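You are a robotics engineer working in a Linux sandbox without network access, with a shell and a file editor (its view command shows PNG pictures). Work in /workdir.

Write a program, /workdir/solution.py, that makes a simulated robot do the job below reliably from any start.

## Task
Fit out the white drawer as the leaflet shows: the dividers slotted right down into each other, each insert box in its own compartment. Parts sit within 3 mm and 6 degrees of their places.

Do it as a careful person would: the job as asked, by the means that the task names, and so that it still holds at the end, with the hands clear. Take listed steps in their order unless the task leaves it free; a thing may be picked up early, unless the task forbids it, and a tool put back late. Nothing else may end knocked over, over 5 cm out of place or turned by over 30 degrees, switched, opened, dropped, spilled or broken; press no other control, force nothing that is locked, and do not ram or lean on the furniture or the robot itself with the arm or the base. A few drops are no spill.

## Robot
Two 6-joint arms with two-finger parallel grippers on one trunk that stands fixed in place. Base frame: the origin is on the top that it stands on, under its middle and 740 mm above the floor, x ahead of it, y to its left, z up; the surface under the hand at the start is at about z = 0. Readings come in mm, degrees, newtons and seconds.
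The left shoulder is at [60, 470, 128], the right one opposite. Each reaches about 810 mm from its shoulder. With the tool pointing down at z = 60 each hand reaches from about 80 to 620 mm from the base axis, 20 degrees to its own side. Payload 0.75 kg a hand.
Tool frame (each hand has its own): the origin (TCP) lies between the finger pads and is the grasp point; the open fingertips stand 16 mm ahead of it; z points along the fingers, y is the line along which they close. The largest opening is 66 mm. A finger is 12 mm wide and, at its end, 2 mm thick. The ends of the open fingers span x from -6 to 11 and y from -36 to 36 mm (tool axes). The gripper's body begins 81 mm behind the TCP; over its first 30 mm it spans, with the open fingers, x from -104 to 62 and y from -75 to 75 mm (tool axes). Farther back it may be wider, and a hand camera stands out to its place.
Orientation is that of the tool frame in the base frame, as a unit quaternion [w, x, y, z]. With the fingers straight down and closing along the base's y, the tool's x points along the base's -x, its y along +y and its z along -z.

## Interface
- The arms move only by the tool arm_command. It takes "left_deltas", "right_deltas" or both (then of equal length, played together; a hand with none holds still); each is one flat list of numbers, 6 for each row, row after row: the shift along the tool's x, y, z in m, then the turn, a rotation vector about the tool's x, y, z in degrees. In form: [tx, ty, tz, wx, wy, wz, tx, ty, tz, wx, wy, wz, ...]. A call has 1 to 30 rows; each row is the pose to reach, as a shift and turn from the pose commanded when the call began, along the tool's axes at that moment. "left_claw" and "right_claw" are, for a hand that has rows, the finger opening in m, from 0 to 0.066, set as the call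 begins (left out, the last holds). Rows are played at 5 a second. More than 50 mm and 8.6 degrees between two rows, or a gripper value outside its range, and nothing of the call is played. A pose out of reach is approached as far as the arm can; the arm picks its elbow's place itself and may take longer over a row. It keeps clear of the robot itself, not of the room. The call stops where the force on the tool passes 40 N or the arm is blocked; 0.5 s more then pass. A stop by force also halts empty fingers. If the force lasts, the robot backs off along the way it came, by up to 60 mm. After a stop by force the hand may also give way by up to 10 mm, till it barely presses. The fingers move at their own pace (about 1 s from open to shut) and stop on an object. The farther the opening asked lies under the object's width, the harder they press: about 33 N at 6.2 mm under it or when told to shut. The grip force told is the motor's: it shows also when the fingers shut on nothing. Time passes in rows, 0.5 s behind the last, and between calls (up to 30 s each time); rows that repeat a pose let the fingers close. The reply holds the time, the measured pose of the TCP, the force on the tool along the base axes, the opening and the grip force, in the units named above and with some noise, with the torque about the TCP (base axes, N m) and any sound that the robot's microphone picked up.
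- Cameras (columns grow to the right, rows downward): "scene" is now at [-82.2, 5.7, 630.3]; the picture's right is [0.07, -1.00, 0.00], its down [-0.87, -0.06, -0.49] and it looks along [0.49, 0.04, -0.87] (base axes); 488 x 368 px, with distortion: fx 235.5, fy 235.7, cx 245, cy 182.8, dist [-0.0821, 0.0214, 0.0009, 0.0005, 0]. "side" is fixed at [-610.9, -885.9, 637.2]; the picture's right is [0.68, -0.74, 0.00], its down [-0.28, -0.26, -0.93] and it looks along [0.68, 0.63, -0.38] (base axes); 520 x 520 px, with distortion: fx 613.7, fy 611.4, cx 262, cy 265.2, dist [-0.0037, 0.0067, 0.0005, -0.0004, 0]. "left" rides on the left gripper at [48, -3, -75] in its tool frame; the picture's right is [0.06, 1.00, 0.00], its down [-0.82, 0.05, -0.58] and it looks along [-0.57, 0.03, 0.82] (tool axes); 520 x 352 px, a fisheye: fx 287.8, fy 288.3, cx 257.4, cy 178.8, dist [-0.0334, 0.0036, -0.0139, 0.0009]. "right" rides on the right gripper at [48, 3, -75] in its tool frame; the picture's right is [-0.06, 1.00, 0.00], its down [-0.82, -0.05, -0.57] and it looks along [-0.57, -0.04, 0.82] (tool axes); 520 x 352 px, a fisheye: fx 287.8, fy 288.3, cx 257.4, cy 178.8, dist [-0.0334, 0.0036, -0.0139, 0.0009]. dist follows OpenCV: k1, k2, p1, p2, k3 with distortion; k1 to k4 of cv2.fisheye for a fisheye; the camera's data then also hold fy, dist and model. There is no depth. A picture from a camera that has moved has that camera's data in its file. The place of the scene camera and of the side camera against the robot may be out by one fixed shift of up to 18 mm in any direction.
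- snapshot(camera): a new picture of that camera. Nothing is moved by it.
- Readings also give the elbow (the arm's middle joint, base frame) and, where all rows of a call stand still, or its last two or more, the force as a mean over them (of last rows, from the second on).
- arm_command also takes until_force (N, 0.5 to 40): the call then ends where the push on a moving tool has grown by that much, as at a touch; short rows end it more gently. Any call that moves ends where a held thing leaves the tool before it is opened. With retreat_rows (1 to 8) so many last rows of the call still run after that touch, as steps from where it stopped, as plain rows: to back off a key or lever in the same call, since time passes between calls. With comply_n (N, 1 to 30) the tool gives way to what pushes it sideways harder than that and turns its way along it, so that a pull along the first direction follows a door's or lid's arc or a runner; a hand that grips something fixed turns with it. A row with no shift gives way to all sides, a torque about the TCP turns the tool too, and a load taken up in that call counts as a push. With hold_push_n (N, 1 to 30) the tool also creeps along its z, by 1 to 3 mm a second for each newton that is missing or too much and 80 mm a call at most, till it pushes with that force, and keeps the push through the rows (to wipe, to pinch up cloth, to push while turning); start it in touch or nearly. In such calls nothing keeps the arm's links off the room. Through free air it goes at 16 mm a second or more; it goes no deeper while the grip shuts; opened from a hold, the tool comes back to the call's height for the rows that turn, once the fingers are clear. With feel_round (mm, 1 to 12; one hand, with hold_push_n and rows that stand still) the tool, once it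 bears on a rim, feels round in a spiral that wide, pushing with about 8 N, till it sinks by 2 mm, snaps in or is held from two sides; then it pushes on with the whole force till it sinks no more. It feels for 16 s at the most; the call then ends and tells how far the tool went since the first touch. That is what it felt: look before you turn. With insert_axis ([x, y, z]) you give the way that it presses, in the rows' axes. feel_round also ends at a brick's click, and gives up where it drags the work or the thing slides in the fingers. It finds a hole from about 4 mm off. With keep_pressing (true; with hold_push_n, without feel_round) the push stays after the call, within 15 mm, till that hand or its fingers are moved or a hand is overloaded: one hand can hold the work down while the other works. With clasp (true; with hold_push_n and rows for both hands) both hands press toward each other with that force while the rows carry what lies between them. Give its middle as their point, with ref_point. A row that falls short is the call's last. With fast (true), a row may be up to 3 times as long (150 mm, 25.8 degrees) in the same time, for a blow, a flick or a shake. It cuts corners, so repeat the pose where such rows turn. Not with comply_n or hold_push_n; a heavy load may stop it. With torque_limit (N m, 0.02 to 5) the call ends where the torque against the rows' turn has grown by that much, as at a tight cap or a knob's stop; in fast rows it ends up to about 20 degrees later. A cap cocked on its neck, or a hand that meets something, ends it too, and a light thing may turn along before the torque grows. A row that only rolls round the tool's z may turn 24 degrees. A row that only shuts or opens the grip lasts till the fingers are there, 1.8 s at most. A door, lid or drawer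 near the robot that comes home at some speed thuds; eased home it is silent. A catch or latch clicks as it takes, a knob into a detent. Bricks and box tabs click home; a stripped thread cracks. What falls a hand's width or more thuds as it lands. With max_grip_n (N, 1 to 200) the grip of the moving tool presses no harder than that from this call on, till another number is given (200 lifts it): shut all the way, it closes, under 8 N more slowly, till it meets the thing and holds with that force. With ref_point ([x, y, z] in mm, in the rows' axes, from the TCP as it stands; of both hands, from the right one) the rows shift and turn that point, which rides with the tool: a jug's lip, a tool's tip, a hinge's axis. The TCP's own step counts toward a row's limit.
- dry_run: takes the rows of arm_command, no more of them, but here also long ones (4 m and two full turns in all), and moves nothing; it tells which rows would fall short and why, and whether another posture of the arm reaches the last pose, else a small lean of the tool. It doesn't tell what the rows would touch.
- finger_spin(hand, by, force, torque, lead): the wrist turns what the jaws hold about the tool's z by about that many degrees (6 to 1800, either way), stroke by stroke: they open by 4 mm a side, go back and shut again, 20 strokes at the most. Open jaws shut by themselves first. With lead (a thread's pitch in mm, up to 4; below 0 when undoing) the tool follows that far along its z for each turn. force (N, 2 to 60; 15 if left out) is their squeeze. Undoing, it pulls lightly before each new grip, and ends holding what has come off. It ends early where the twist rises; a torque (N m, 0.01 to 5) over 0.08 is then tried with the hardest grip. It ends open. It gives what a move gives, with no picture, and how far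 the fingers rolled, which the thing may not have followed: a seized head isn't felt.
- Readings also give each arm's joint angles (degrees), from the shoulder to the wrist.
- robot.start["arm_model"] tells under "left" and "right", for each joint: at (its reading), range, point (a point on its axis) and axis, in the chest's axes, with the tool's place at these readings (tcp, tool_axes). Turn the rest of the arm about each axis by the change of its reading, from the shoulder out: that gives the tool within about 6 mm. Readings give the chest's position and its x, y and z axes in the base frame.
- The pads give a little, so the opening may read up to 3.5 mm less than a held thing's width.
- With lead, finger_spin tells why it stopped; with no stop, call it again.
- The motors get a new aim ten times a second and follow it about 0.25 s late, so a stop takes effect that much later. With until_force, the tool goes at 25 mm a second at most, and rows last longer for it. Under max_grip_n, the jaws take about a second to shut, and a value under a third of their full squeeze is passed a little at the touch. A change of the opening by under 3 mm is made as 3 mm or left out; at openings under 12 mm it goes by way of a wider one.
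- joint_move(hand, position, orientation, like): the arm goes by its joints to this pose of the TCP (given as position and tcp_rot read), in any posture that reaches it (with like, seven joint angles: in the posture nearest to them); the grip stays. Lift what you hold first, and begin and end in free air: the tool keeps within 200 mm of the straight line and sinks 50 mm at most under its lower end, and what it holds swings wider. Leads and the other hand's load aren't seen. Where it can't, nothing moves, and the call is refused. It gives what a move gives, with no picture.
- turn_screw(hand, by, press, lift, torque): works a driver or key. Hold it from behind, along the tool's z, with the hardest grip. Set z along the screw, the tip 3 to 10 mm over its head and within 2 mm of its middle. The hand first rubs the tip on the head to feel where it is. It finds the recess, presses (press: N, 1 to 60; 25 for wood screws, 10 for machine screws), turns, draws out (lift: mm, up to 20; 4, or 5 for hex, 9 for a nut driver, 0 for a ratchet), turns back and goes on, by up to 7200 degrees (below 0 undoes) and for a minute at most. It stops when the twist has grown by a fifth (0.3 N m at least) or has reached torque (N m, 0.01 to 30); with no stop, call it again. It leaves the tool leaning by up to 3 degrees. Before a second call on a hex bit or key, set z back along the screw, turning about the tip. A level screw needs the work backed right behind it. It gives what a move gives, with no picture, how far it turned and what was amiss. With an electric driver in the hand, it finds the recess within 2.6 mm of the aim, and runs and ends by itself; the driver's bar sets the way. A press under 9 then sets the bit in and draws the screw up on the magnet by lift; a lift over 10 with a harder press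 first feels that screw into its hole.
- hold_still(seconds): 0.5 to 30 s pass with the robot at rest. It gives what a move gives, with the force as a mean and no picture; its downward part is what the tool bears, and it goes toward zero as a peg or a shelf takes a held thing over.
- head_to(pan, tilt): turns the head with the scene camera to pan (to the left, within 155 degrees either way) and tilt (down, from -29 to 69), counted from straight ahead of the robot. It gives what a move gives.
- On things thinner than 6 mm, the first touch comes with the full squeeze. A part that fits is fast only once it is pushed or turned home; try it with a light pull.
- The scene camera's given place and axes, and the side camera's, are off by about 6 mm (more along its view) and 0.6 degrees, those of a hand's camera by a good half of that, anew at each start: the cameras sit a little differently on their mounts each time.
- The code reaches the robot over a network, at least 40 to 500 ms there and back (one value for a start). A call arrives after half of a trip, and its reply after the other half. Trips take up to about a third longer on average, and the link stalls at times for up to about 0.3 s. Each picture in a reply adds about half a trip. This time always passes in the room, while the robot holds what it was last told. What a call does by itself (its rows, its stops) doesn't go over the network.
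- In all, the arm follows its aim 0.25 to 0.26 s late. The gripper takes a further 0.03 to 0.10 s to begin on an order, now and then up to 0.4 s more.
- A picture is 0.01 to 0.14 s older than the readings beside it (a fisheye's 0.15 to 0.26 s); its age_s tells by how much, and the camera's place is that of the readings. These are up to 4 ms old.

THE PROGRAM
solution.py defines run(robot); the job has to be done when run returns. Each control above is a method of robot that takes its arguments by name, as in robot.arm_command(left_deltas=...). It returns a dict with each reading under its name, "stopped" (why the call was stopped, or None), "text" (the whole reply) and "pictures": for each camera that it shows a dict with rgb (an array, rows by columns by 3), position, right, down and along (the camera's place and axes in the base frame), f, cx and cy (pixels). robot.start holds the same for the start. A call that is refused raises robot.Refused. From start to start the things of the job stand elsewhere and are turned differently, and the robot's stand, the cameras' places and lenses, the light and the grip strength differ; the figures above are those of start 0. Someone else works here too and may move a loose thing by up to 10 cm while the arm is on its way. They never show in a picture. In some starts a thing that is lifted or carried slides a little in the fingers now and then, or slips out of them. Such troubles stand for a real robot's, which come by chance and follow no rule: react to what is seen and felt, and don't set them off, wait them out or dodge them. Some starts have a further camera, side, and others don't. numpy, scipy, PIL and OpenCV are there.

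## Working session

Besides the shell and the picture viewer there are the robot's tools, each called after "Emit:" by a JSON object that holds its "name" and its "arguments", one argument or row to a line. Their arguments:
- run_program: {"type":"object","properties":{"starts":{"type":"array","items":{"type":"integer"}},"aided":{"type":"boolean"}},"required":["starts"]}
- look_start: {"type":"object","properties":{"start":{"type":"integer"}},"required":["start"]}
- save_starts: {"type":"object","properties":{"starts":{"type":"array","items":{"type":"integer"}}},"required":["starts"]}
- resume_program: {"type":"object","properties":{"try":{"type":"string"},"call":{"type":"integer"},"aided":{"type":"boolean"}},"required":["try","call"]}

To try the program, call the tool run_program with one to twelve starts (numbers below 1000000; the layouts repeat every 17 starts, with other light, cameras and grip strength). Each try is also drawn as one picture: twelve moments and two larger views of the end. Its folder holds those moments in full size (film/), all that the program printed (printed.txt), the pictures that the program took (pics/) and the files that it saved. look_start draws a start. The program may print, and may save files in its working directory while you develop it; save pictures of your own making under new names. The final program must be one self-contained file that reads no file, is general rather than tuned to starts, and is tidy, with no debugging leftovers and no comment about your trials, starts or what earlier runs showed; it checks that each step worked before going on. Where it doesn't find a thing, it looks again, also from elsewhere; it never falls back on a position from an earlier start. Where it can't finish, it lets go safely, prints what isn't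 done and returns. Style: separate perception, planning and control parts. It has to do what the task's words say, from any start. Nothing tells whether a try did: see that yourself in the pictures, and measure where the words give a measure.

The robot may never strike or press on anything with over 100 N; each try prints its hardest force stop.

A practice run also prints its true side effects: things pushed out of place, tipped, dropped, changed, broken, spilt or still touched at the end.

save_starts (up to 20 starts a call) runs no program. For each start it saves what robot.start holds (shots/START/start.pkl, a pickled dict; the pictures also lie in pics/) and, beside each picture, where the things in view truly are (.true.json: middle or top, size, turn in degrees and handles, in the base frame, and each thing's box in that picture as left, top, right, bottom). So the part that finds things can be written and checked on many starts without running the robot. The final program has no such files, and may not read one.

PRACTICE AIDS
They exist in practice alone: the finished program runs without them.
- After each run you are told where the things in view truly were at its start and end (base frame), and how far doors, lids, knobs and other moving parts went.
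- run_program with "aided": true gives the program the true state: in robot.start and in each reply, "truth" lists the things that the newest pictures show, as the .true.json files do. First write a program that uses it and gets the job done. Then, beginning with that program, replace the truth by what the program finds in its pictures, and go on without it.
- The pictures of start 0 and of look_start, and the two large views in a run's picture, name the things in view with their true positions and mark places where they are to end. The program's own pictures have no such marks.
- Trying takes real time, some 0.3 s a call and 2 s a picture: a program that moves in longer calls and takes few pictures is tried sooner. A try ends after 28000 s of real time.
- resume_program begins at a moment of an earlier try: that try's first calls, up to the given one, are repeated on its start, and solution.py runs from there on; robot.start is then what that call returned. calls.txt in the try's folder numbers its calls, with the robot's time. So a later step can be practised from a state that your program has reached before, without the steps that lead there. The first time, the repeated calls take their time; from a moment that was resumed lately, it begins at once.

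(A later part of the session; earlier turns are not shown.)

```bash
cd /workdir && ls -la . src dev && wc -l src/*.py && cat src/a_geom.py src/b_picture.py src/c_shapes.py
```

```text
.:
total 108
drwxr-xr-x  9 agent agent  4096 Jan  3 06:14 .
drwxr-xr-x 22 root  root   4096 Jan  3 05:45 ..
drwxr-xr-x  2 agent agent  4096 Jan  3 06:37 dev
drwxr-xr-x  2 agent agent  4096 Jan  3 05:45 pics
drwxr-xr-x 18 agent agent  4096 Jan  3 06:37 runs
drwxr-xr-x 19 agent agent  4096 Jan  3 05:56 shots
-rw-r--r--  1 agent agent 71574 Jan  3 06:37 solution.py
drwxr-xr-x  2 agent agent  4096 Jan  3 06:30 src
drwxr-xr-x  3 agent agent  4096 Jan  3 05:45 start0
drwxr-xr-x  2 agent agent  4096 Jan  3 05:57 view

dev:
total 163944
drwxr-xr-x 2 agent agent      4096 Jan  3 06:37 .
drwxr-xr-x 9 agent agent      4096 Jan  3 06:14 ..
-rwxr-xr-x 1 agent agent       131 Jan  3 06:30 b.sh
-rw-r--r-- 1 agent agent      2316 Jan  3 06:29 common.py
-rw-r--r-- 1 agent agent      1445 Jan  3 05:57 e1.py
-rw-r--r-- 1 agent agent       776 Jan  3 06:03 e2.py
-rw-r--r-- 1 agent agent      1226 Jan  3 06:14 e3.py
-rw-r--r-- 1 agent agent       154 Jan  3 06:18 e4.py
-rw-r--r-- 1 agent agent      2255 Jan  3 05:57 explib.py
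-rw-r--r-- 1 agent agent      1247 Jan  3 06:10 fing.py
-rw-r--r-- 1 agent agent      3062 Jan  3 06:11 fing2.py
-rw-r--r-- 1 agent agent      2367 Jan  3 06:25 geo.py
-rw-r--r-- 1 agent agent       965 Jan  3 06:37 joints.py
-rw-r--r-- 1 agent agent       813 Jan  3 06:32 mont.py
-rw-r--r-- 1 agent agent      2260 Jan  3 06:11 mounts.pkl
-rw-r--r-- 1 agent agent      1013 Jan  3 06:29 p1.py
-rw-r--r-- 1 agent agent      1305 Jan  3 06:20 s1.py
-rw-r--r-- 1 agent agent      1321 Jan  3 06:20 s2.py
-rw-r--r-- 1 agent agent      2087 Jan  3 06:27 s3.py
-rw-r--r-- 1 agent agent       399 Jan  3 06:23 s4.py
-rw-r--r-- 1 agent agent      1424 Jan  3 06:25 s5.py
-rw-r--r-- 1 agent agent       924 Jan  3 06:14 stats.py
-rw-r--r-- 1 agent agent      3530 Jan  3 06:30 suffix.py
-rw-r--r-- 1 agent agent 167737028 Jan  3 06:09 sweep.pkl
-rw-r--r-- 1 agent agent       718 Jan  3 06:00 t1.py
-rw-r--r-- 1 agent agent      1311 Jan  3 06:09 t2.py
-rw-r--r-- 1 agent agent       640 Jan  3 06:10 t3.py
-rw-r--r-- 1 agent agent      1257 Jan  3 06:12 t4.py
-rw-r--r-- 1 agent agent       795 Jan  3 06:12 t5.py
-rw-r--r-- 1 agent agent       420 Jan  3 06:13 t6.py
-rw-r--r-- 1 agent agent       842 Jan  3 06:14 t7.py
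-rw-r--r-- 1 agent agent      1139 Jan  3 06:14 t8.py
-rw-r--r-- 1 agent agent       571 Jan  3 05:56 tt.py
-rw-r--r-- 1 agent agent      2193 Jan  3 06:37 x1.py

src:
total 96
drwxr-xr-x 2 agent agent  4096 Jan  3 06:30 .
drwxr-xr-x 9 agent agent  4096 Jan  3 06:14 ..
-rw-r--r-- 1 agent agent  4703 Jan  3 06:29 a_geom.py
-rw-r--r-- 1 agent agent  2941 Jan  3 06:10 b_picture.py
-rw-r--r-- 1 agent agent  9945 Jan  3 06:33 c_shapes.py
-rw-r--r-- 1 agent agent 16813 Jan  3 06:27 d_fit.py
-rw-r--r-- 1 agent agent  5098 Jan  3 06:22 e_hand.py
-rw-r--r-- 1 agent agent  4573 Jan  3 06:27 f_survey.py
-rw-r--r-- 1 agent agent  3555 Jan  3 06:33 g_world.py
-rw-r--r-- 1 agent agent  7507 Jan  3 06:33 h_plan.py
-rw-r--r-- 1 agent agent  6423 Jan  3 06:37 i_arm.py
-rw-r--r-- 1 agent agent  4293 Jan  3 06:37 j_job.py
  133 src/a_geom.py
   58 src/b_picture.py
  202 src/c_shapes.py
  300 src/d_fit.py
  103 src/e_hand.py
   80 src/f_survey.py
   71 src/g_world.py
  149 src/h_plan.py
  132 src/i_arm.py
   93 src/j_job.py
 1321 total
import itertools

import cv2
import numpy as np
from scipy import ndimage
from scipy.spatial.distance import cdist
from scipy.spatial.transform import Rotation

HANDS = ("left", "right")
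X, Y, Z = np.eye(3)


# ======================================================================
# Geometry (millimetres; degrees where an angle is named, else radians)
# ======================================================================

def pose(position=(0, 0, 0), rotation=np.eye(3)):
    T = np.eye(4)
    T[:3, :3], T[:3, 3] = rotation, position
    return T


def inverse(T):
    return pose(-T[:3, :3].T @ T[:3, 3], T[:3, :3].T)


def apply(T, points):
    return np.asarray(points, float) @ T[:3, :3].T + T[:3, 3]


def rotation_of(vector):
    return cv2.Rodrigues(np.asarray(vector, float))[0]


def vector_of(rotation):
    return Rotation.from_matrix(rotation).as_rotvec()


def turn(axis, degrees):
    return pose(rotation=rotation_of(axis * np.radians(degrees)))


def on_table(x, y, yaw, z=0.0):
    return pose((x, y, z)) @ turn(Z, yaw)


def yaw_of(T):
    return np.degrees(np.arctan2(T[1, 0], T[0, 0]))


def tilt_of(T):
    return np.degrees(np.arccos(np.clip(T[2, 2], -1, 1)))


def nudge(T, step):
    """T shifted and turned by a 6-vector given in T's own axes."""
    return T @ pose(step[:3], rotation_of(step[3:]))


def offset(A, B):
    """The 6-vector for which nudge(A, vector) is B."""
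    D = inverse(A) @ B
    return np.r_[D[:3, 3], vector_of(D[:3, :3])]


def gap(A, B):
    """Distance and angle (degrees) between two poses."""
    step = offset(A, B)
    return np.linalg.norm(step[:3]), np.degrees(np.linalg.norm(step[3:]))


def unit(v):
    return v / np.maximum(np.linalg.norm(v, axis=-1, keepdims=True), 1e-9)


def spread(shift, degrees):
    """Standard deviations of a pose as a 6-vector."""
    return np.r_[np.ones(3) * shift, np.radians(np.ones(3) * degrees)]


class Chain:
    """Kinematics of one arm: waist, shoulder, elbow and a roll-pitch-roll wrist."""

    JOINTS = [0, 1, 3, 4, 5, 6]

    def __init__(self, model, chest):
        points = np.array(model["point"])[self.JOINTS] + chest
        at = np.radians(model["at"])[self.JOINTS]
        self.limits = np.radians(model["range"])[self.JOINTS]
        self.mirror = np.sign(model["axis"][0][2])
        self.shoulder = points[1]
        upper = points[2] - points[1]
        self.upper = np.linalg.norm(upper)
        self.fore = np.linalg.norm(points[4] - points[2])
        self.hand = np.linalg.norm(np.array(model["tcp"]) + chest - points[4])
        outward = rotation_of(Z * self.mirror * at[0]) @ X
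        self.crook = np.arctan2(upper @ outward, upper[2]) - at[1]

    def frames(self, q):
        """Tool pose, and a point on and the direction of each joint axis."""
        waist = rotation_of(Z * self.mirror * q[0])
        elbow = self.shoulder + waist @ rotation_of(Y * (q[1] + self.crook)) @ Z * self.upper
        fore = waist @ rotation_of(Y * (q[1] + q[2]))
        wrist = elbow + fore[:, 2] * self.fore
        rolled = fore @ rotation_of(Z * self.mirror * q[3])
        tool = rolled @ rotation_of(Y * q[4]) @ rotation_of(Z * self.mirror * q[5])
        points = np.array([self.shoulder, self.shoulder, elbow, wrist, wrist, wrist])
        axes = np.array([Z * self.mirror, waist[:, 1], waist[:, 1], fore[:, 2] * self.mirror,
                         rolled[:, 1], tool[:, 2] * self.mirror])
        return pose(wrist + tool[:, 2] * self.hand, tool), points, axes

    def forward(self, q):
        return self.frames(q)[0]

    def jacobian(self, q):
        """Shift and turn of the tool, in its own axes, for each joint."""
        T, points, axes = self.frames(q)
        return np.hstack([np.cross(axes, T[:3, 3] - points) @ T[:3, :3], axes @ T[:3, :3]]).T

    def solve(self, T):
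        """Elbow-up joint angles for a tool pose, or None if it lies beyond the arm's length."""
        reach = T[:3, 3] - T[:3, 2] * self.hand - self.shoulder
        bend = (reach @ reach - self.upper ** 2 - self.fore ** 2) / (2 * self.upper * self.fore)
        if abs(bend) > 1:
            return None
        bend = np.arccos(bend)
        waist = np.arctan2(reach[1], reach[0])
        lean = (np.arctan2(np.hypot(reach[0], reach[1]), reach[2])
                - np.arctan2(self.fore * np.sin(bend), self.upper + self.fore * np.cos(bend)))
        W = (rotation_of(Z * waist) @ rotation_of(Y * (lean + bend))).T @ T[:3, :3]
        return np.array([self.mirror * waist, lean - self.crook, bend + self.crook,
                         self.mirror * np.arctan2(W[1, 2], W[0, 2]), np.arccos(np.clip(W[2, 2], -1, 1)),
                         self.mirror * np.arctan2(W[2, 1], -W[2, 0])])


# ======================================================================
# Perception: pictures
# ======================================================================

class Picture:
    """A camera's picture with its lens model and the place that the robot gives for it."""

    FIELD = 1.03      # radians from the axis; beyond it a fisheye's picture is black

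    def __init__(self, data):
        self.rgb = np.asarray(data["rgb"], np.float32)
        self.size = np.array(self.rgb.shape[1::-1])
        self.focal = np.array([data["f"], data.get("fy", data["f"])])
        self.centre = np.array([data["cx"], data["cy"]])
        self.dist = np.asarray(data.get("dist", np.zeros(5)), float)
        self.fisheye = data.get("model") == "fisheye"
        u, _, vt = np.linalg.svd(np.c_[data["right"], data["down"], data["along"]])
        self.given = pose(data["position"], u @ vt)

    def project(self, points):
        """Pixels of points given in the camera's frame."""
        k = self.dist
        if self.fisheye:
            radius = np.maximum(np.hypot(points[..., 0], points[..., 1]), 1e-9)
            angle = np.arctan2(radius, points[..., 2])
            a = np.minimum(angle, 1.2) ** 2
            scale = angle * (1 + a * (k[0] + a * (k[1] + a * (k[2] + a * k[3])))) / radius
            return points[..., :2] * scale[..., None] * self.focal + self.centre
        x, y = np.moveaxis(points[..., :2] / np.maximum(points[..., 2:], 1.0), -1, 0)
        r = np.minimum(x * x + y * y, 4.0)
        scale = 1 + r * (k[0] + r * (k[1] + r * k[4]))
        return np.stack([x * scale + 2 * k[2] * x * y + k[3] * (r + 2 * x * x),
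                         y * scale + 2 * k[3] * x * y + k[2] * (r + 2 * y * y)], -1) * self.focal + self.centre

    def rays(self, pixels):
        """Unit directions, in the camera's frame, through pixels."""
        flat = (np.asarray(pixels, float).reshape(-1, 1, 2) - self.centre) / self.focal
        undistort = cv2.fisheye.undistortPoints if self.fisheye else cv2.undistortPoints
        flat = undistort(flat, np.eye(3), self.dist).reshape(np.shape(pixels))
        return unit(np.concatenate([flat, np.ones_like(flat[..., :1])], -1))

    def covers(self, pixels, margin=2):
        inside = np.all((pixels >= margin) & (pixels <= self.size - 1 - margin), -1)
        if self.fisheye:
            inside &= np.linalg.norm(pixels - self.centre, axis=-1) < self.FIELD * self.focal[0] * 0.94 - margin
        return inside


def sample(image, pixels, method=cv2.INTER_LINEAR):
    """Values of an image at pixels (any leading shape)."""
    shape = pixels.shape[:-1]
    count = int(np.prod(shape))
    grid = np.zeros((count // 512 + 1, 512, 2), np.float32)
    grid.reshape(-1, 2)[:count] = pixels.reshape(-1, 2)
    values = cv2.remap(image, grid, None, method, borderMode=cv2.BORDER_REPLICATE)
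    return values.reshape((-1,) + image.shape[2:])[:count].reshape(shape + image.shape[2:])


# ======================================================================
# Perception: what the things look like
# ======================================================================

TABLE, WHITE, PLY, FACE, OAK, GROOVE, RED, BLUE, PAPER, DARK_RED, DARK_BLUE = range(11)
# Warmth (red against blue), redness (red against green) and log brightness of each surface.
LOOKS = np.array([(-0.08, -0.035, -0.4), (0.0, 0.0, 0.0), (0.115, 0.04, 0.15), (0.24, 0.085, -0.25),
                  (0.29, 0.11, -0.2), (0.14, 0.05, -0.7), (0.5, 0.43, -0.95), (-0.41, -0.23, -0.95), (0.03, 0.01, 0.15),
                  (0.5, 0.43, -1.8), (-0.41, -0.23, -1.8)])

PITCH = 54.0            # from one compartment to the next
HALF_LENGTH, HALF_WIDTH = 105.0, 78.0       # inside of the drawer
FLOOR, RIM, FRONT_TOP, WALL, GROOVE_DEPTH = 8.0, 58.0, 62.0, 15.0, 5.0
HOLDER_FLOOR, HOLDER_TOP = 6.0, 22.0
BOARD, BOARD_HEIGHT, SLOT = 6.0, 45.0, 7.0
BOX, BOX_HEIGHT, BOX_WALL = 46.0, 60.0, 3.0
LONG_AT = (-PITCH / 2, PITCH / 2)
SHORT_AT = (-PITCH, 0.0, PITCH)


class Shape:
    """A union of blocks (x0, x1, y0, y1, z0, z1), each with a surface for its x, y and z faces.

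    Its edges may be rounded, and it may taper to `foot` times its width at z = 0.
    """

    def __init__(self, blocks, rounding=0.0, foot=1.0):
        bounds = np.array([block[:6] for block in blocks], float).reshape(-1, 3, 2)
        self.low, self.high = bounds[..., 0], bounds[..., 1]
        self.surfaces = np.array([np.broadcast_to(block[6], 3) for block in blocks])
        self.extent = np.array([self.low.min(0), self.high.max(0)])
        self.corners = np.array(list(itertools.product(*self.extent.T)))
        self.edges, self.bulges = map(np.array, zip(*self._creases(bounds)))
        self.rounding, self.foot, self.flare = rounding, foot, (1 - foot) / self.extent[1, 2]
        self.edges *= foot / (1 - self.flare * self.edges[..., 2:])

    def _creases(self, bounds):
        """Each edge's ends and, where it is convex, the sum of its faces' normals."""
        cuts = [np.unique(bounds[:, axis]) for axis in range(3)]
        middles = np.stack(np.meshgrid(*[(c[1:] + c[:-1]) / 2 for c in cuts], indexing="ij"), -1)[..., None, :]
        solid = np.pad(((middles > self.low) & (middles < self.high)).all(-1).any(-1), 1).astype(int)
        for axis in range(3):
            u, v = (axis + 1) % 3, (axis + 2) % 3
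            s = solid.transpose(u, v, axis)
            quarters = np.array([s[1:, 1:], s[:-1, 1:], s[1:, :-1], s[:-1, :-1]])
            kind = np.tensordot([1, 2, 4, 8], quarters, 1) * (quarters.sum(0) % 2)
            for i, j in np.argwhere(kind.any(-1)):
                changes = np.flatnonzero(np.diff(kind[i, j]))
                for first, last in zip(changes, changes[1:]):
                    if kind[i, j, last]:
                        ends = np.empty((2, 3))
                        ends[:, u], ends[:, v], ends[:, axis] = cuts[u][i], cuts[v][j], cuts[axis][[first, last]]
                        bulge = np.zeros(3)
                        bulge[[u, v]] = {1: (-1, -1), 2: (1, -1), 4: (-1, 1), 8: (1, 1)}.get(kind[i, j, last], 0)
                        yield ends, bulge

    def cast(self, origin, rays):
        """Distance to, surface of and face axis of the first hit of each ray."""
        scale, growth = self.foot + self.flare * origin[2], self.flare * rays[:, 2]
        origin = origin / scale
        rays = rays - growth[:, None] * origin          # a projective map takes the taper out
        slopes = 1 / np.where(np.abs(rays) < 1e-9, 1e-9, rays)
        distance, surface, face = np.full(len(rays), np.inf), np.zeros(len(rays), int), np.zeros(len(rays), int)
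        a, b = (self.extent - origin)[:, None] * slopes
        near = np.flatnonzero(np.maximum(np.minimum(a, b).max(1), 0) <= np.maximum(a, b).min(1))
        slopes = slopes[near].T.astype(np.float32)[:, None]
        a, b = (np.array([self.low, self.high]) - origin).astype(np.float32).transpose(0, 2, 1)[..., None] * slopes
        entries = np.minimum(a, b)
        entry = entries.max(0)
        entry[(entry > np.maximum(a, b).min(0)) | (entry < 0)] = np.inf
        block, ray = entry.argmin(0), np.arange(len(near))
        distance[near], face[near] = entry[block, ray], entries[:, block, ray].argmax(0)
        surface[near] = self.surfaces[block, face[near]]
        hit = np.isfinite(distance)
        distance[hit] *= scale / (1 - growth[hit] * distance[hit])
        return distance, surface, face


def between_slots(half, slots, width=SLOT):
    """The stretches of -half..half that remain between slots."""
    cuts = [-half] + [at + side * width / 2 for at in slots for side in (-1, 1)] + [half]
    return list(zip(cuts[::2], cuts[1::2]))


def drawer_shape():
    """Origin under the middle of the inside; the front with its handle faces -y."""
    a, b, wall = HALF_LENGTH, HALF_WIDTH, (WHITE, WHITE, PLY)
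    blocks = [(-a - WALL, a + WALL, -b, b, 0, FLOOR, WHITE), (-a - WALL, a + WALL, b, b + WALL, 0, RIM, wall),
              (-126, 126, -b - WALL, -b, 0, FRONT_TOP, (PLY, WHITE, PLY)), (-40, 40, -b - 31, -b - WALL, 33, 43, OAK)]
    for side in (-1, 1):
        inner, groove, core, outer = side * (a + np.array([0, GROOVE_DEPTH, 10, WALL]))
        blocks.append((*sorted((groove, core)), -b, b, 0, RIM, (GROOVE, GROOVE, PLY)))
        blocks.append((*sorted((core, outer)), -b, b, 0, RIM, wall))
        blocks += [(*sorted((inner, groove)), *span, 0, RIM, (WHITE, GROOVE, PLY)) for span in between_slots(b, LONG_AT)]
    return Shape(blocks)


def divider_shape(length, slots, slots_up):
    """Origin in the middle of the lower edge, x along the board."""
    lower, upper = (0, BOARD_HEIGHT / 2), (BOARD_HEIGHT / 2, BOARD_HEIGHT)
    whole, cut = (lower, upper) if slots_up else (upper, lower)
    thick, wood = (-BOARD / 2, BOARD / 2), (GROOVE, FACE, PLY)
    return Shape([(-length / 2, length / 2, *thick, *whole, wood)]
                 + [(*span, *thick, *cut, wood) for span in between_slots(length / 2, slots)])


def holder_shape(length, width, slots):
    """Origin under the middle, x along the slots."""
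    along = (-length / 2, length / 2)
    return Shape([(*along, -width / 2, width / 2, 0, HOLDER_FLOOR, OAK)]
                 + [(*along, *span, HOLDER_FLOOR, HOLDER_TOP, OAK) for span in between_slots(width / 2, slots, 8)])


def box_shape(colour, inside):
    """Origin under the middle."""
    out, core, inner = BOX / 2 - np.array([0, 0.5, 1]) * BOX_WALL
    blocks = [(-out, out, -out, out, 0, 1, colour), (-inner, inner, -inner, inner, 1, BOX_WALL, inside)]
    for far, near, surfaces in ((out, core, colour), (core, inner, (inside, inside, colour))):
        for span in ((-far, -near), (near, far)):
            blocks += [(*span, -far, far, 1, BOX_HEIGHT, surfaces), (-far, far, *span, 1, BOX_HEIGHT, surfaces)]
    return Shape(blocks, rounding=1.8, foot=0.925)


HOLDER_SLOTS = {"long": (-30.0, 30.0), "short": (-50.0, 0.0, 50.0)}
SHEET_WIDTH, SHEET_HEIGHT, SHEET_LEAN = 420.0, 302.0, 30.0
SHAPES = {"drawer": drawer_shape(),
          "long": divider_shape(218, SHORT_AT, True), "short": divider_shape(154, LONG_AT, False),
          "long holder": holder_shape(120, 100, HOLDER_SLOTS["long"]),
          "short holder": holder_shape(100, 140, HOLDER_SLOTS["short"]),
          "red": box_shape(RED, DARK_RED), "blue": box_shape(BLUE, DARK_BLUE),
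          "leaflet": Shape([(-SHEET_WIDTH / 2, SHEET_WIDTH / 2, 0, 1, 0, SHEET_HEIGHT, PAPER)])}
DIVIDERS, BOXES = ("long", "short"), ("red", "blue")


class Frame:
    """A pose, in the world or riding on a parent frame; with a kind it is one of the things."""

    def __init__(self, local, parent=None, kind=None):
        self.local, self.parent, self.kind = local, parent, kind

    @property
    def shape(self):
        return SHAPES[self.kind]

    @property
    def world(self):
        return self.parent.world @ self.local if self.parent else self.local

    @property
    def middle(self):
        return apply(self.world, self.shape.extent.mean(0))

    def contains(self, point):
        inside = apply(inverse(self.world), point)
        return bool(np.all((inside > self.shape.extent[0]) & (inside < self.shape.extent[1])))

    def rides_on(self, frame):
        return self is frame or bool(self.parent and self.parent.rides_on(frame))

    def attach(self, parent):
        self.local = inverse(parent.world) @ self.world if parent else self.world
        self.parent = parent

    def basis(self):
        """The nudge that each of the frame's six unknowns causes."""
        return np.eye(6)

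    def correct(self, step):
        self.local = nudge(self.local, step)


class Hand(Frame):
    """Where a tool truly is: the motors' angles plus their errors, which are its unknowns."""

    def __init__(self, name, chain):
        super().__init__(pose())
        self.name, self.chain = name, chain
        self.motors, self.error, self.opening, self.force = np.zeros(6), np.zeros(6), 0.0, np.zeros(3)

    @property
    def joints(self):
        return self.motors + self.error

    def read(self, reply):
        """Takes over new readings; the finely told position refines the coarsely told angles."""
        angles = np.radians(reply[self.name + "_joint angles"])[Chain.JOINTS]
        T = self.chain.forward(angles)
        J = T[:3, :3] @ self.chain.jacobian(angles)[:3]
        miss = np.array(reply[self.name + "_position"]) - T[:3, 3]
        self.motors = angles + J.T @ np.linalg.solve(J @ J.T + 100 ** 2 * np.eye(3), miss)
        self.opening = reply[self.name + "_width"]
        self.force = np.array(reply.get(self.name + "_mean force", reply[self.name + "_ft_force"]))
        self.local = self.chain.forward(self.joints)

    def basis(self):
        return self.chain.jacobian(self.joints)

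    def correct(self, step):
        self.error = self.error + step
        self.local = self.chain.forward(self.joints)
```

```bash
cd /workdir && cat src/d_fit.py src/e_hand.py
```

```text
# ======================================================================
# Perception: fitting the things' edges to pictures
# ======================================================================

def looks_of(rgb):
    """Warmth, redness and log brightness, as in LOOKS."""
    r, g, b = np.moveaxis(np.maximum(rgb, 0), -1, 0)
    return np.stack([(r - b) / (r + b + 12), (r - g) / (r + g + 12), np.log((r + g + b) / 3 + 12)], -1)


class View:
    """A picture, the frame of its camera and a mask of what the robot hides in it."""

    def __init__(self, picture, camera, hidden=None):
        self.picture, self.camera = picture, camera
        self.hidden = np.zeros(picture.rgb.shape[:2], np.uint8) if hidden is None else hidden
        self._coarse = {}

    def project(self, points):
        return self.picture.project(apply(inverse(self.camera.world), points))

    def shows(self, pixels):
        return self.picture.covers(pixels) & (sample(self.hidden, pixels, cv2.INTER_NEAREST) == 0)

    def trace(self, things, pixels):
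        """Distance, surface and face number (-1: none of the things) seen at pixels."""
        C = self.camera.world
        rays = self.picture.rays(pixels).reshape(-1, 3) @ C[:3, :3].T
        distance, surface, face = np.full(len(rays), np.inf), np.full(len(rays), TABLE), np.full(len(rays), -1)
        for number, thing in enumerate(things):
            T = inverse(thing.world)
            d, s, f = thing.shape.cast(apply(T, C[:3, 3]), rays @ T[:3, :3].T)
            first = d < distance
            distance[first], surface[first], face[first] = d[first], s[first], 3 * number + f[first]
        return [a.reshape(pixels.shape[:-1]) for a in (distance, surface, face)]

    def across(self, points, tangents):
        """Pixels of edge points, the edges' normals there, and the pixels along the normal for each mm."""
        pixels = self.project(points)
        slope = np.stack([self.project(points + 0.1 * axis) - pixels for axis in (X, Y, Z)], -1) / 0.1
        along = unit(np.einsum("nij,nj->ni", slope, tangents))
        normals = np.c_[along[:, 1], -along[:, 0]]
        return pixels, normals, np.einsum("ni,nij->nj", normals, slope)

    def slopes(self, frame, points, gain, owners):
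        """How far the owners' points move in the picture (by gain) with each unknown of a frame."""
        T = frame.world
        rides = {owner: owner.rides_on(frame) - self.camera.rides_on(frame) for owner in set(owners)}
        gain = gain @ T[:3, :3] * np.array([rides[owner] for owner in owners])[:, None]
        return np.hstack([gain, np.cross(apply(inverse(T), points), gain)]) @ frame.basis()

    def on_level(self, pixels, height):
        """The points at a height that are seen at pixels."""
        C = self.camera.world
        rays = self.picture.rays(pixels) @ C[:3, :3].T
        return C[:3, 3] + rays * (height - C[2, 3]) / np.minimum(rays[..., 2:], -1e-3)

    def coarse(self, scale):
        """Pixels, looks and validity of the picture at a coarser scale."""
        if scale not in self._coarse:
            size = self.picture.size // scale
            pixels = (np.stack(np.meshgrid(*map(np.arange, size)), -1) + 0.5) * scale - 0.5
            looks = looks_of(cv2.resize(self.picture.rgb, tuple(size), interpolation=cv2.INTER_AREA))
            self._coarse[scale] = pixels, looks - np.median(looks, (0, 1)), self.shows(pixels).astype(np.float32)
        return self._coarse[scale]

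    def match_colours(self, things, tracked, reach, scale):
        """Slides the drawn colours of the tracked things over the picture: best likeness and its shift."""
        pixels, seen, shown = self.coarse(scale)
        corners = self.project(np.vstack([apply(thing.world, thing.shape.corners) for thing in tracked])) / scale
        margin = 4 + 0.1 * np.ptp(corners, axis=0)
        (left, top), (right, bottom) = np.clip([corners.min(0) - margin, corners.max(0) + margin],
                                               0, shown.shape[::-1]).astype(int)
        if min(right - left, bottom - top) < 3:
            return 0.0, np.zeros(2)
        _, surface, face = self.trace(things, pixels[top:bottom, left:right])
        mine = np.isin(face // 3, [things.index(thing) for thing in tracked]).astype(np.uint8)
        if not mine.any():
            return 0.0, np.zeros(2)
        region = cv2.dilate(mine, np.ones((7, 7), np.uint8)).astype(np.float32)
        pad = reach // scale
        window = np.s_[top:bottom + 2 * pad, left:right + 2 * pad]
        shown = np.pad(shown, pad)[window]

        def total(a, b):
            return cv2.matchTemplate(np.float32(shown * a), np.float32(region * b), cv2.TM_CCORR)

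        count = total(1, 1) + 1
        both = seen_only = drawn_only = 0
        for channel, weight in enumerate((0.0, 0.0, 1.0) if tracked[0].kind == "leaflet" else (1.0, 1.0, 0.2)):
            a, b = np.pad(seen[..., channel], pad)[window] * weight, LOOKS[surface, channel] * weight
            sum_a, sum_b = total(a, 1), total(1, b)
            both = both + total(a, b) - sum_a * sum_b / count
            seen_only = seen_only + total(a * a, 1) - sum_a ** 2 / count
            drawn_only = drawn_only + total(1, b * b) - sum_b ** 2 / count
        score = both / (np.sqrt(np.maximum(seen_only * drawn_only, 0)) * 0.8 + 0.2 * drawn_only + 0.05)
        score *= (count / count.max()) ** 0.15
        return score.max(), (np.array(np.unravel_index(score.argmax(), score.shape))[::-1] - pad) * scale


class Probes:
    """Short scan lines across the edges that a view should show, and the edges found along them."""

    STEP = 0.5        # px between the readings of a scan line

    def __init__(self, view, points, tangents, owners, expected, leeway, trust, reach):
        self.view, self.points, self.owners, self.trust = view, points, owners, trust
        self.pixels, self.normals, self.gain = view.across(points, tangents)
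        self.contrast = np.linalg.norm(expected * (1, 1, 0.2), axis=1) > 0.1
        self._scan(expected, leeway, reach)

    def _scan(self, expected, leeway, reach):
        s = np.arange(-reach - 2, reach + 2.01, self.STEP)
        line = self.pixels[:, None] + self.normals[:, None] * s[:, None]
        aside = self.normals[:, None, ::-1] * (1, -1)
        rgb = np.mean([sample(self.view.picture.rgb, line + k * aside, cv2.INTER_CUBIC) for k in (-1.2, 0, 1.2)], 0)
        slope = ndimage.gaussian_filter1d(rgb, 1.2, 1, order=1) / self.STEP
        strength = np.linalg.norm(slope @ np.array([(0.25, 0.25, 0.25), (1, 0, -1), (0.5, -0.5, 0)]).T, axis=-1)
        before, here, after = strength[:, 3:-5], strength[:, 4:-4], strength[:, 5:-3]
        peak = (here > before) & (here >= after)
        self.grid = s[4:-4]
        self.found = self.grid + peak * self.STEP * 0.5 * (after - before) / np.maximum(2 * here - before - after, 1e-6)
        looks = looks_of(rgb)
        change = looks[:, 7:-1] - looks[:, 1:-7]
        likeness = np.exp(-0.5 * (((change - expected[:, None]) / leeway[:, None]) ** 2).sum(-1))
        clarity = here / (rgb[:, 4:-4].mean(-1) + 40)
        shown = self.view.shows(line)
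        self.quality = peak * likeness * clarity ** 2 / (clarity ** 2 + 0.05 ** 2) * shown[:, 4:-4]
        self.rgb = rgb


def probe_things(view, things, tracked, reach):
    """Probes on the visible edges of the tracked things, or None; the other things only hide them."""
    ends = np.concatenate([apply(thing.world, thing.shape.edges) for thing in tracked])
    owners = np.concatenate([[thing] * len(thing.shape.edges) for thing in tracked])
    pixels, spacing = view.project(ends), 5.0 if view.picture.fisheye else 3.0
    counts = np.minimum(np.linalg.norm(pixels[:, 1] - pixels[:, 0], axis=1) / spacing + 0.3, 80).astype(int)
    edge = np.repeat(np.arange(len(ends)), counts)
    share = (np.arange(len(edge)) - (np.cumsum(counts) - counts)[edge] + 0.5) / counts[edge]
    run = ends[edge, 1] - ends[edge, 0]
    points, tangents = ends[edge, 0] + run * share[:, None], unit(run)
    pixels, normals, _ = view.across(points, tangents)
    keep = np.flatnonzero(view.shows(pixels))
    if len(keep):
        distance = np.linalg.norm(points[keep] - view.camera.world[:3, 3], axis=1)
        keep = keep[view.trace(things, pixels[keep])[0] > distance - 0.5]
    if not len(keep):
        return None
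    _, surface, face = view.trace(things, pixels[keep] + normals[keep] * np.array([-2.2, -0.3, 0.3, 2.2])[:, None, None])
    looks = LOOKS[surface]
    inner, outer = looks[2] - looks[1], looks[3] - looks[0]
    clean = (surface[0] == surface[1]) & (surface[2] == surface[3]) & (face[0] == face[1]) & (face[2] == face[3])
    stark = (inner[:, 0] * outer[:, 0] > 0.01) & (np.abs(outer[:, 0] - inner[:, 0]) < 1.2 * np.abs(inner[:, 0]))
    trust = np.where(stark, np.where(clean, 1.0, 0.4), 0.25 * (clean & (face[1] % 3 != face[2] % 3)))
    trust /= 1 + np.bincount(edge[keep], trust > 0)[edge[keep]] / 12
    used = trust > 0
    if not used.any():
        return None
    leeway = np.where((surface == PAPER).any(0)[:, None], (0.2, 0.1, 0.25), (0.05, 0.04, 0.6)) + 0.45 * np.abs(outer)
    leeway[(np.abs(looks[..., 1]) > 0.2).all(0), :2] += 0.2        # strong colours change with the light
    keep = keep[used]
    bulges = np.concatenate([thing.shape.bulges @ thing.world[:3, :3].T for thing in tracked])[edge[keep]]
    outward = unit(np.cross(tangents[keep], points[keep] - view.camera.world[:3, 3]))
    jut = (outward * bulges).sum(1)
    worn = (jut - np.clip(jut, -1, 1)) * [owner.shape.rounding for owner in owners[edge[keep]]]
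    probes = Probes(view, points[keep] - outward * worn[:, None], tangents[keep], owners[edge[keep]],
                    outer[used], leeway[used], trust[used], reach)
    probes.sharp = points[keep]; probes.worn = -outward * (jut - np.clip(jut, -1, 1))[:, None]
    probes.surface = surface[:, used]; probes.tangents = tangents[keep]; probes.clean = clean[used]
    return probes


class Belief:
    """The joint uncertainty of all frames: of the things, the hands and the scene camera."""

    def __init__(self):
        self.frames, self.covariance = [], np.zeros((0, 0))

    def span(self, frames):
        return np.concatenate([6 * self.frames.index(frame) + np.arange(6) for frame in frames])

    def doubt(self, *frames):
        return self.covariance[np.ix_(self.span(frames), self.span(frames))]

    def loosen(self, frame, deviations, about=pose()):
        """Adds uncertainty, given in the axes of a pose `about` within the frame."""
        R, lever = about[:3, :3], np.cross(about[:3, 3], about[:3, :3].T).T
        moves = np.block([[R, lever], [np.zeros((3, 3)), R]]) * deviations
        self.covariance[np.ix_(self.span([frame]), self.span([frame]))] += moves @ moves.T

    def reset(self, frame, deviations, about=pose()):
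        if frame not in self.frames:
            self.frames.append(frame)
            self.covariance = np.pad(self.covariance, (0, 6))
        self.covariance[self.span([frame])] = self.covariance[:, self.span([frame])] = 0
        self.loosen(frame, deviations, about)

    def save(self):
        return self.covariance.copy(), [(frame, dict(vars(frame))) for frame in self.frames]

    def restore(self, saved):
        self.covariance, self.frames = saved[0].copy(), [frame for frame, _ in saved[1]]
        for frame, state in saved[1]:
            vars(frame).update(state)

    def fit(self, views, things, tracked, reaches, slide=0):
        """Fits the tracked things in the views and passes what that tells on to all other frames.

        With `slide` (px), the things' colours are first slid onto those in each picture.
        """
        riders = list(tracked) + [view.camera for view in views]
        involved = [frame for frame in self.frames if any(rider.rides_on(frame) for rider in riders)]
        fit = Fit(involved, self.doubt(*involved))
        for view in views if slide else ():
            fit.slide(view, tracked[0], view.match_colours(things, tracked, slide, 4 if slide > 20 else 2)[1])
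        fit.run(lambda reach: [probe_things(view, things, tracked, reach) for view in views], reaches)
        gain = np.linalg.solve(fit.prior, self.covariance[self.span(involved)]).T
        for frame, step in zip(self.frames, (gain @ fit.moved).reshape(-1, 6)):
            if frame not in involved:
                frame.correct(step)
        self.covariance = self.covariance - gain @ (fit.prior - fit.covariance) @ gain.T
        self.covariance = (self.covariance + self.covariance.T) / 2
        return fit


class Fit:
    """Corrects frames, within their prior covariance, so that predicted edges meet pictured ones."""

    NOISE = 0.35      # px
    CLUTTER = 0.06    # an edge of less quality than this counts as not found

    def __init__(self, frames, prior):
        self.frames, self.prior, self.covariance = frames, prior, prior
        self.moved, self.score, self.probes = np.zeros(len(prior)), 0.0, []
        self.owners = self.matched = self.trust = np.zeros(0)

    def slide(self, view, thing, shift):
        """The likeliest correction that shifts a thing so in a picture."""
        middle = np.tile(thing.middle, (2, 1))
        gain = np.stack([view.project(middle[0] + axis) - view.project(middle[0]) for axis in (X, Y, Z)], -1)
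        J = np.hstack([view.slopes(frame, middle, gain, [thing, thing]) for frame in self.frames])
        self._correct(self.prior @ J.T @ np.linalg.solve(J @ self.prior @ J.T + 2 * np.eye(2), shift))

    def run(self, probe, reaches):
        """`probe(reach)` gives the Probes for the frames as they stand."""
        for reach in reaches:
            self.probes = [p for p in probe(reach) if p]
            if self.probes:
                self._improve(reach)
        return self

    def support(self, *things):
        """The share of the things' clear edges that was found; 0 if hardly any is in view."""
        trust = self.trust * np.array([not things or owner in things for owner in self.owners], bool)
        return float(trust @ self.matched) / (trust.sum() + 0.5)

    def _correct(self, step):
        self.moved = self.moved + step
        for frame, part in zip(self.frames, step.reshape(-1, 6)):
            frame.correct(part)

    def _improve(self, reach):
        J = np.block([[p.view.slopes(frame, p.points, p.gain, p.owners) for frame in self.frames] for p in self.probes])
        quality, found, trust, contrast, self.owners = (np.concatenate([getattr(p, name) for p in self.probes])
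                                                        for name in ("quality", "found", "trust", "contrast", "owners"))
        stiffness = np.linalg.inv(self.prior)
        best = np.argsort(-quality, 1)[:, :max(3, int(reach * 0.6))]
        quality, found = np.take_along_axis(quality, best, 1), np.take_along_axis(found, best, 1)

        def settle(step, widths):
            for width in widths:
                pull = quality * np.exp(-0.5 * np.minimum(((found - (J @ step)[:, None]) / width) ** 2, 60))
                match, pull = pull.max(1), pull ** 2
                aim = (pull * found).sum(1) / np.maximum(pull.sum(1), 1e-30)
                weight = trust * match / (match + 2 * self.CLUTTER) / max(self.NOISE, width / 2) ** 2
                information = J.T * weight @ J + stiffness
                step = np.linalg.solve(information, J.T @ (weight * aim) - stiffness @ self.moved)
            total = step + self.moved
            return trust @ np.log1p(match / self.CLUTTER) - 0.5 * total @ stiffness @ total, step, information, match

        results = [settle(np.zeros(len(self.prior)), np.geomspace(reach / 2, 0.7, 10))]
        if reach > 5:
            results += [settle(step, np.geomspace(2.5, 0.7, 7)) for step in self._guesses(J, quality, found, trust, reach)]
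        self.score, step, information, match = max(results, key=lambda result: result[0])
        self.covariance = np.linalg.inv(information)
        self.matched, self.trust = match > self.CLUTTER, trust * contrast
        self._correct(step)

    def _guesses(self, J, quality, found, trust, reach):
        """The most promising of many steps drawn from the frames' uncertainty."""
        draws = np.random.default_rng(0).standard_normal((100 * reach, len(J.T))) @ np.linalg.cholesky(self.prior).T
        shifts = draws @ J.T
        scale = min(1.0, 0.55 * reach / max(shifts.std(), 1e-6))
        grid = np.arange(-reach - 6, reach + 7)
        table = (quality[..., None] * np.exp(-0.5 * ((found[..., None] - grid) / 2.0) ** 2)).max(1)
        cells = np.clip(np.rint(shifts * scale - grid[0]).astype(int), 0, len(grid) - 1)
        scores = np.log1p(table / (3 * self.CLUTTER))[np.arange(len(J)), cells] @ trust
        return draws[np.argsort(-scores)[:reach]] * scale


# ======================================================================
# Perception: the robot in its own pictures
# ======================================================================

# Outline of the finger on the +y side, in the tool frame with the gripper shut.
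FINGER_EDGES = np.array([((-24.8, 6.5, -50), (-1.1, 0.1, 16.5)), ((-1.1, 0.1, 16.5), (8.8, 0.1, 16.5)),
                         ((8.8, 1.9, 16.5), (16.9, 18.2, -23)), ((25.1, 10, -43.1), (25.1, 24.6, -43.1))])
KNUCKLE, KNUCKLE_RADIUS = np.array([17.1, 26.6, -49.3]), 10.1
MIRROR = np.array([1, -1, 1])


def knuckle_points(degrees):
    angles = np.radians(degrees)
    return KNUCKLE + KNUCKLE_RADIUS * np.c_[np.cos(angles), 0 * angles, np.sin(angles)]


def finger_outline(opening):
    """Points and tangents of the outline of both fingers as the hand's camera sees it."""
    arc = knuckle_points(np.linspace(25, -55, 9))
    points, tangents = [(arc[1:] + arc[:-1]) / 2], [unit(arc[1:] - arc[:-1])]
    for (a, b), count in zip(FINGER_EDGES, (24, 5, 20, 8)):
        points.append(a + (b - a) * (np.arange(count)[:, None] + 1) / (count + 1))
        tangents.append(np.tile(unit(b - a), (count, 1)))
    points, tangents = np.vstack(points) + Y * opening / 2, np.vstack(tangents)
    return np.r_[points, points * MIRROR], np.r_[tangents, -tangents * MIRROR]


def fit_mount(mount, shots):
    """Finds how the camera sits on the hand from (picture, opening) pairs that show its fingers."""
    hand = Frame(pose())
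    camera = Frame(mount, hand)

    def probe(reach):
        for picture, opening in shots:
            points, tangents = finger_outline(opening)
            each = np.ones((len(points), 1))
            yield Probes(View(picture, camera), points, tangents, np.array([hand] * len(points)),
                         each * (-0.07, -0.04, 1.0), each * (0.08, 0.06, 1.05), each[:, 0] * 0.5, reach)

    fit = Fit([camera], np.diag(spread(4.0, 0.35) ** 2)).run(probe, (30, 16, 8, 3, 2))
    return camera.local, fit.support()


def fill_outline(mask, view, points, value=1):
    """Fills a closed outline whose sides are straight in the world."""
    run = np.roll(points, -1, 0) - points
    dense = (points[:, None] + run[:, None] * np.linspace(0, 1, 8, endpoint=False)[:, None]).reshape(-1, 3)
    cv2.fillPoly(mask, [np.rint(view.project(dense)).astype(np.int32)], value)


def finger_mask(view, tool, opening):
    """What its own fingers hide from a hand's camera."""
    outline = np.vstack([(-35, 9.3, -79), FINGER_EDGES[0], FINGER_EDGES[1, 1], FINGER_EDGES[2, 0], (18.3, 21.1, -30),
                         knuckle_points(np.linspace(50, -60, 7)), (21, 27, -60), (20, 27, -85)])
    knuckle = knuckle_points(np.linspace(60, -60, 7))
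    mask = np.zeros(view.hidden.shape, np.uint8)
    for part in (outline, np.r_[knuckle[1:], knuckle[:0:-1] - Y * 19]):
        for side in (1, MIRROR):
            fill_outline(mask, view, apply(tool, (part + Y * opening / 2) * side))
    return cv2.dilate(mask, np.ones((7, 7), np.uint8))


def beads(a, b, radius, count):
    """A row of spheres (x, y, z, radius) from a to b."""
    return np.c_[np.linspace(a, b, count), np.full(count, radius)]


FINGER_BALLS = np.vstack([beads((0, 1, 15.5), (-23, 7, -50), 1, 9), beads((8, 1, 15.5), (17, 6, -33), 1, 7),
                          beads((8, 1, 15.5), (18, 21, -30), 1, 7), beads((0, 1, 15.5), (-21, 26, -45), 1, 9),
                          beads((17, 12, -49), (17, 22, -49), 11, 2), beads((-15, 17, -66), (8, 17, -66), 16, 2)])
GRIPPER_BALLS = [np.vstack([beads((x, -60, -97), (x, 60, -97), 18, 7) for x in (-14, 14)]),
                 np.vstack([beads((-40, y, -101), (-86, y, -101), 21, 3) for y in (-12, 12)]),
                 beads((52, 0, -81), (34, 0, -98), 16, 2), beads((0, 0, -130), (0, 0, -200), 42, 3)]


def gripper_balls(opening):
    """Spheres round the fingers and the gripper, in convex groups, in the tool frame."""
    finger = FINGER_BALLS + (0, opening / 2, 0, 0)
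    return [finger, finger * (1, -1, 1, 1)] + GRIPPER_BALLS


def arm_balls(chain, joints, opening):
    """The same in the world, with the forearm, the upper arm and the arm's foot."""
    T, (shoulder, _, elbow, wrist, _, _), _ = chain.frames(joints)
    return ([np.c_[apply(T, group[:, :3]), group[:, 3]] for group in gripper_balls(opening)]
            + [beads(elbow, wrist, 42, 7), beads(shoulder, elbow, 45, 7)])


def ball_mask(view, groups):
    """What groups of spheres hide from a camera."""
    mask = np.zeros(view.hidden.shape, np.uint8)
    C = view.camera.world
    ring = np.c_[np.cos(np.arange(8) * np.pi / 4), np.sin(np.arange(8) * np.pi / 4)]
    for group in groups:
        sight = group[:, :3] - C[:3, 3]
        ahead = unit(sight) @ C[:3, 2] > 0.2
        if ahead.any():
            radii = 2 + 1.1 * view.picture.focal[0] * group[ahead, 3] / np.linalg.norm(sight[ahead], axis=1)
            rim = view.project(group[ahead, :3])[:, None] + radii[:, None, None] * ring
            cv2.fillConvexPoly(mask, cv2.convexHull(np.rint(rim).astype(np.int32).reshape(-1, 2)), 1)
    return mask
```

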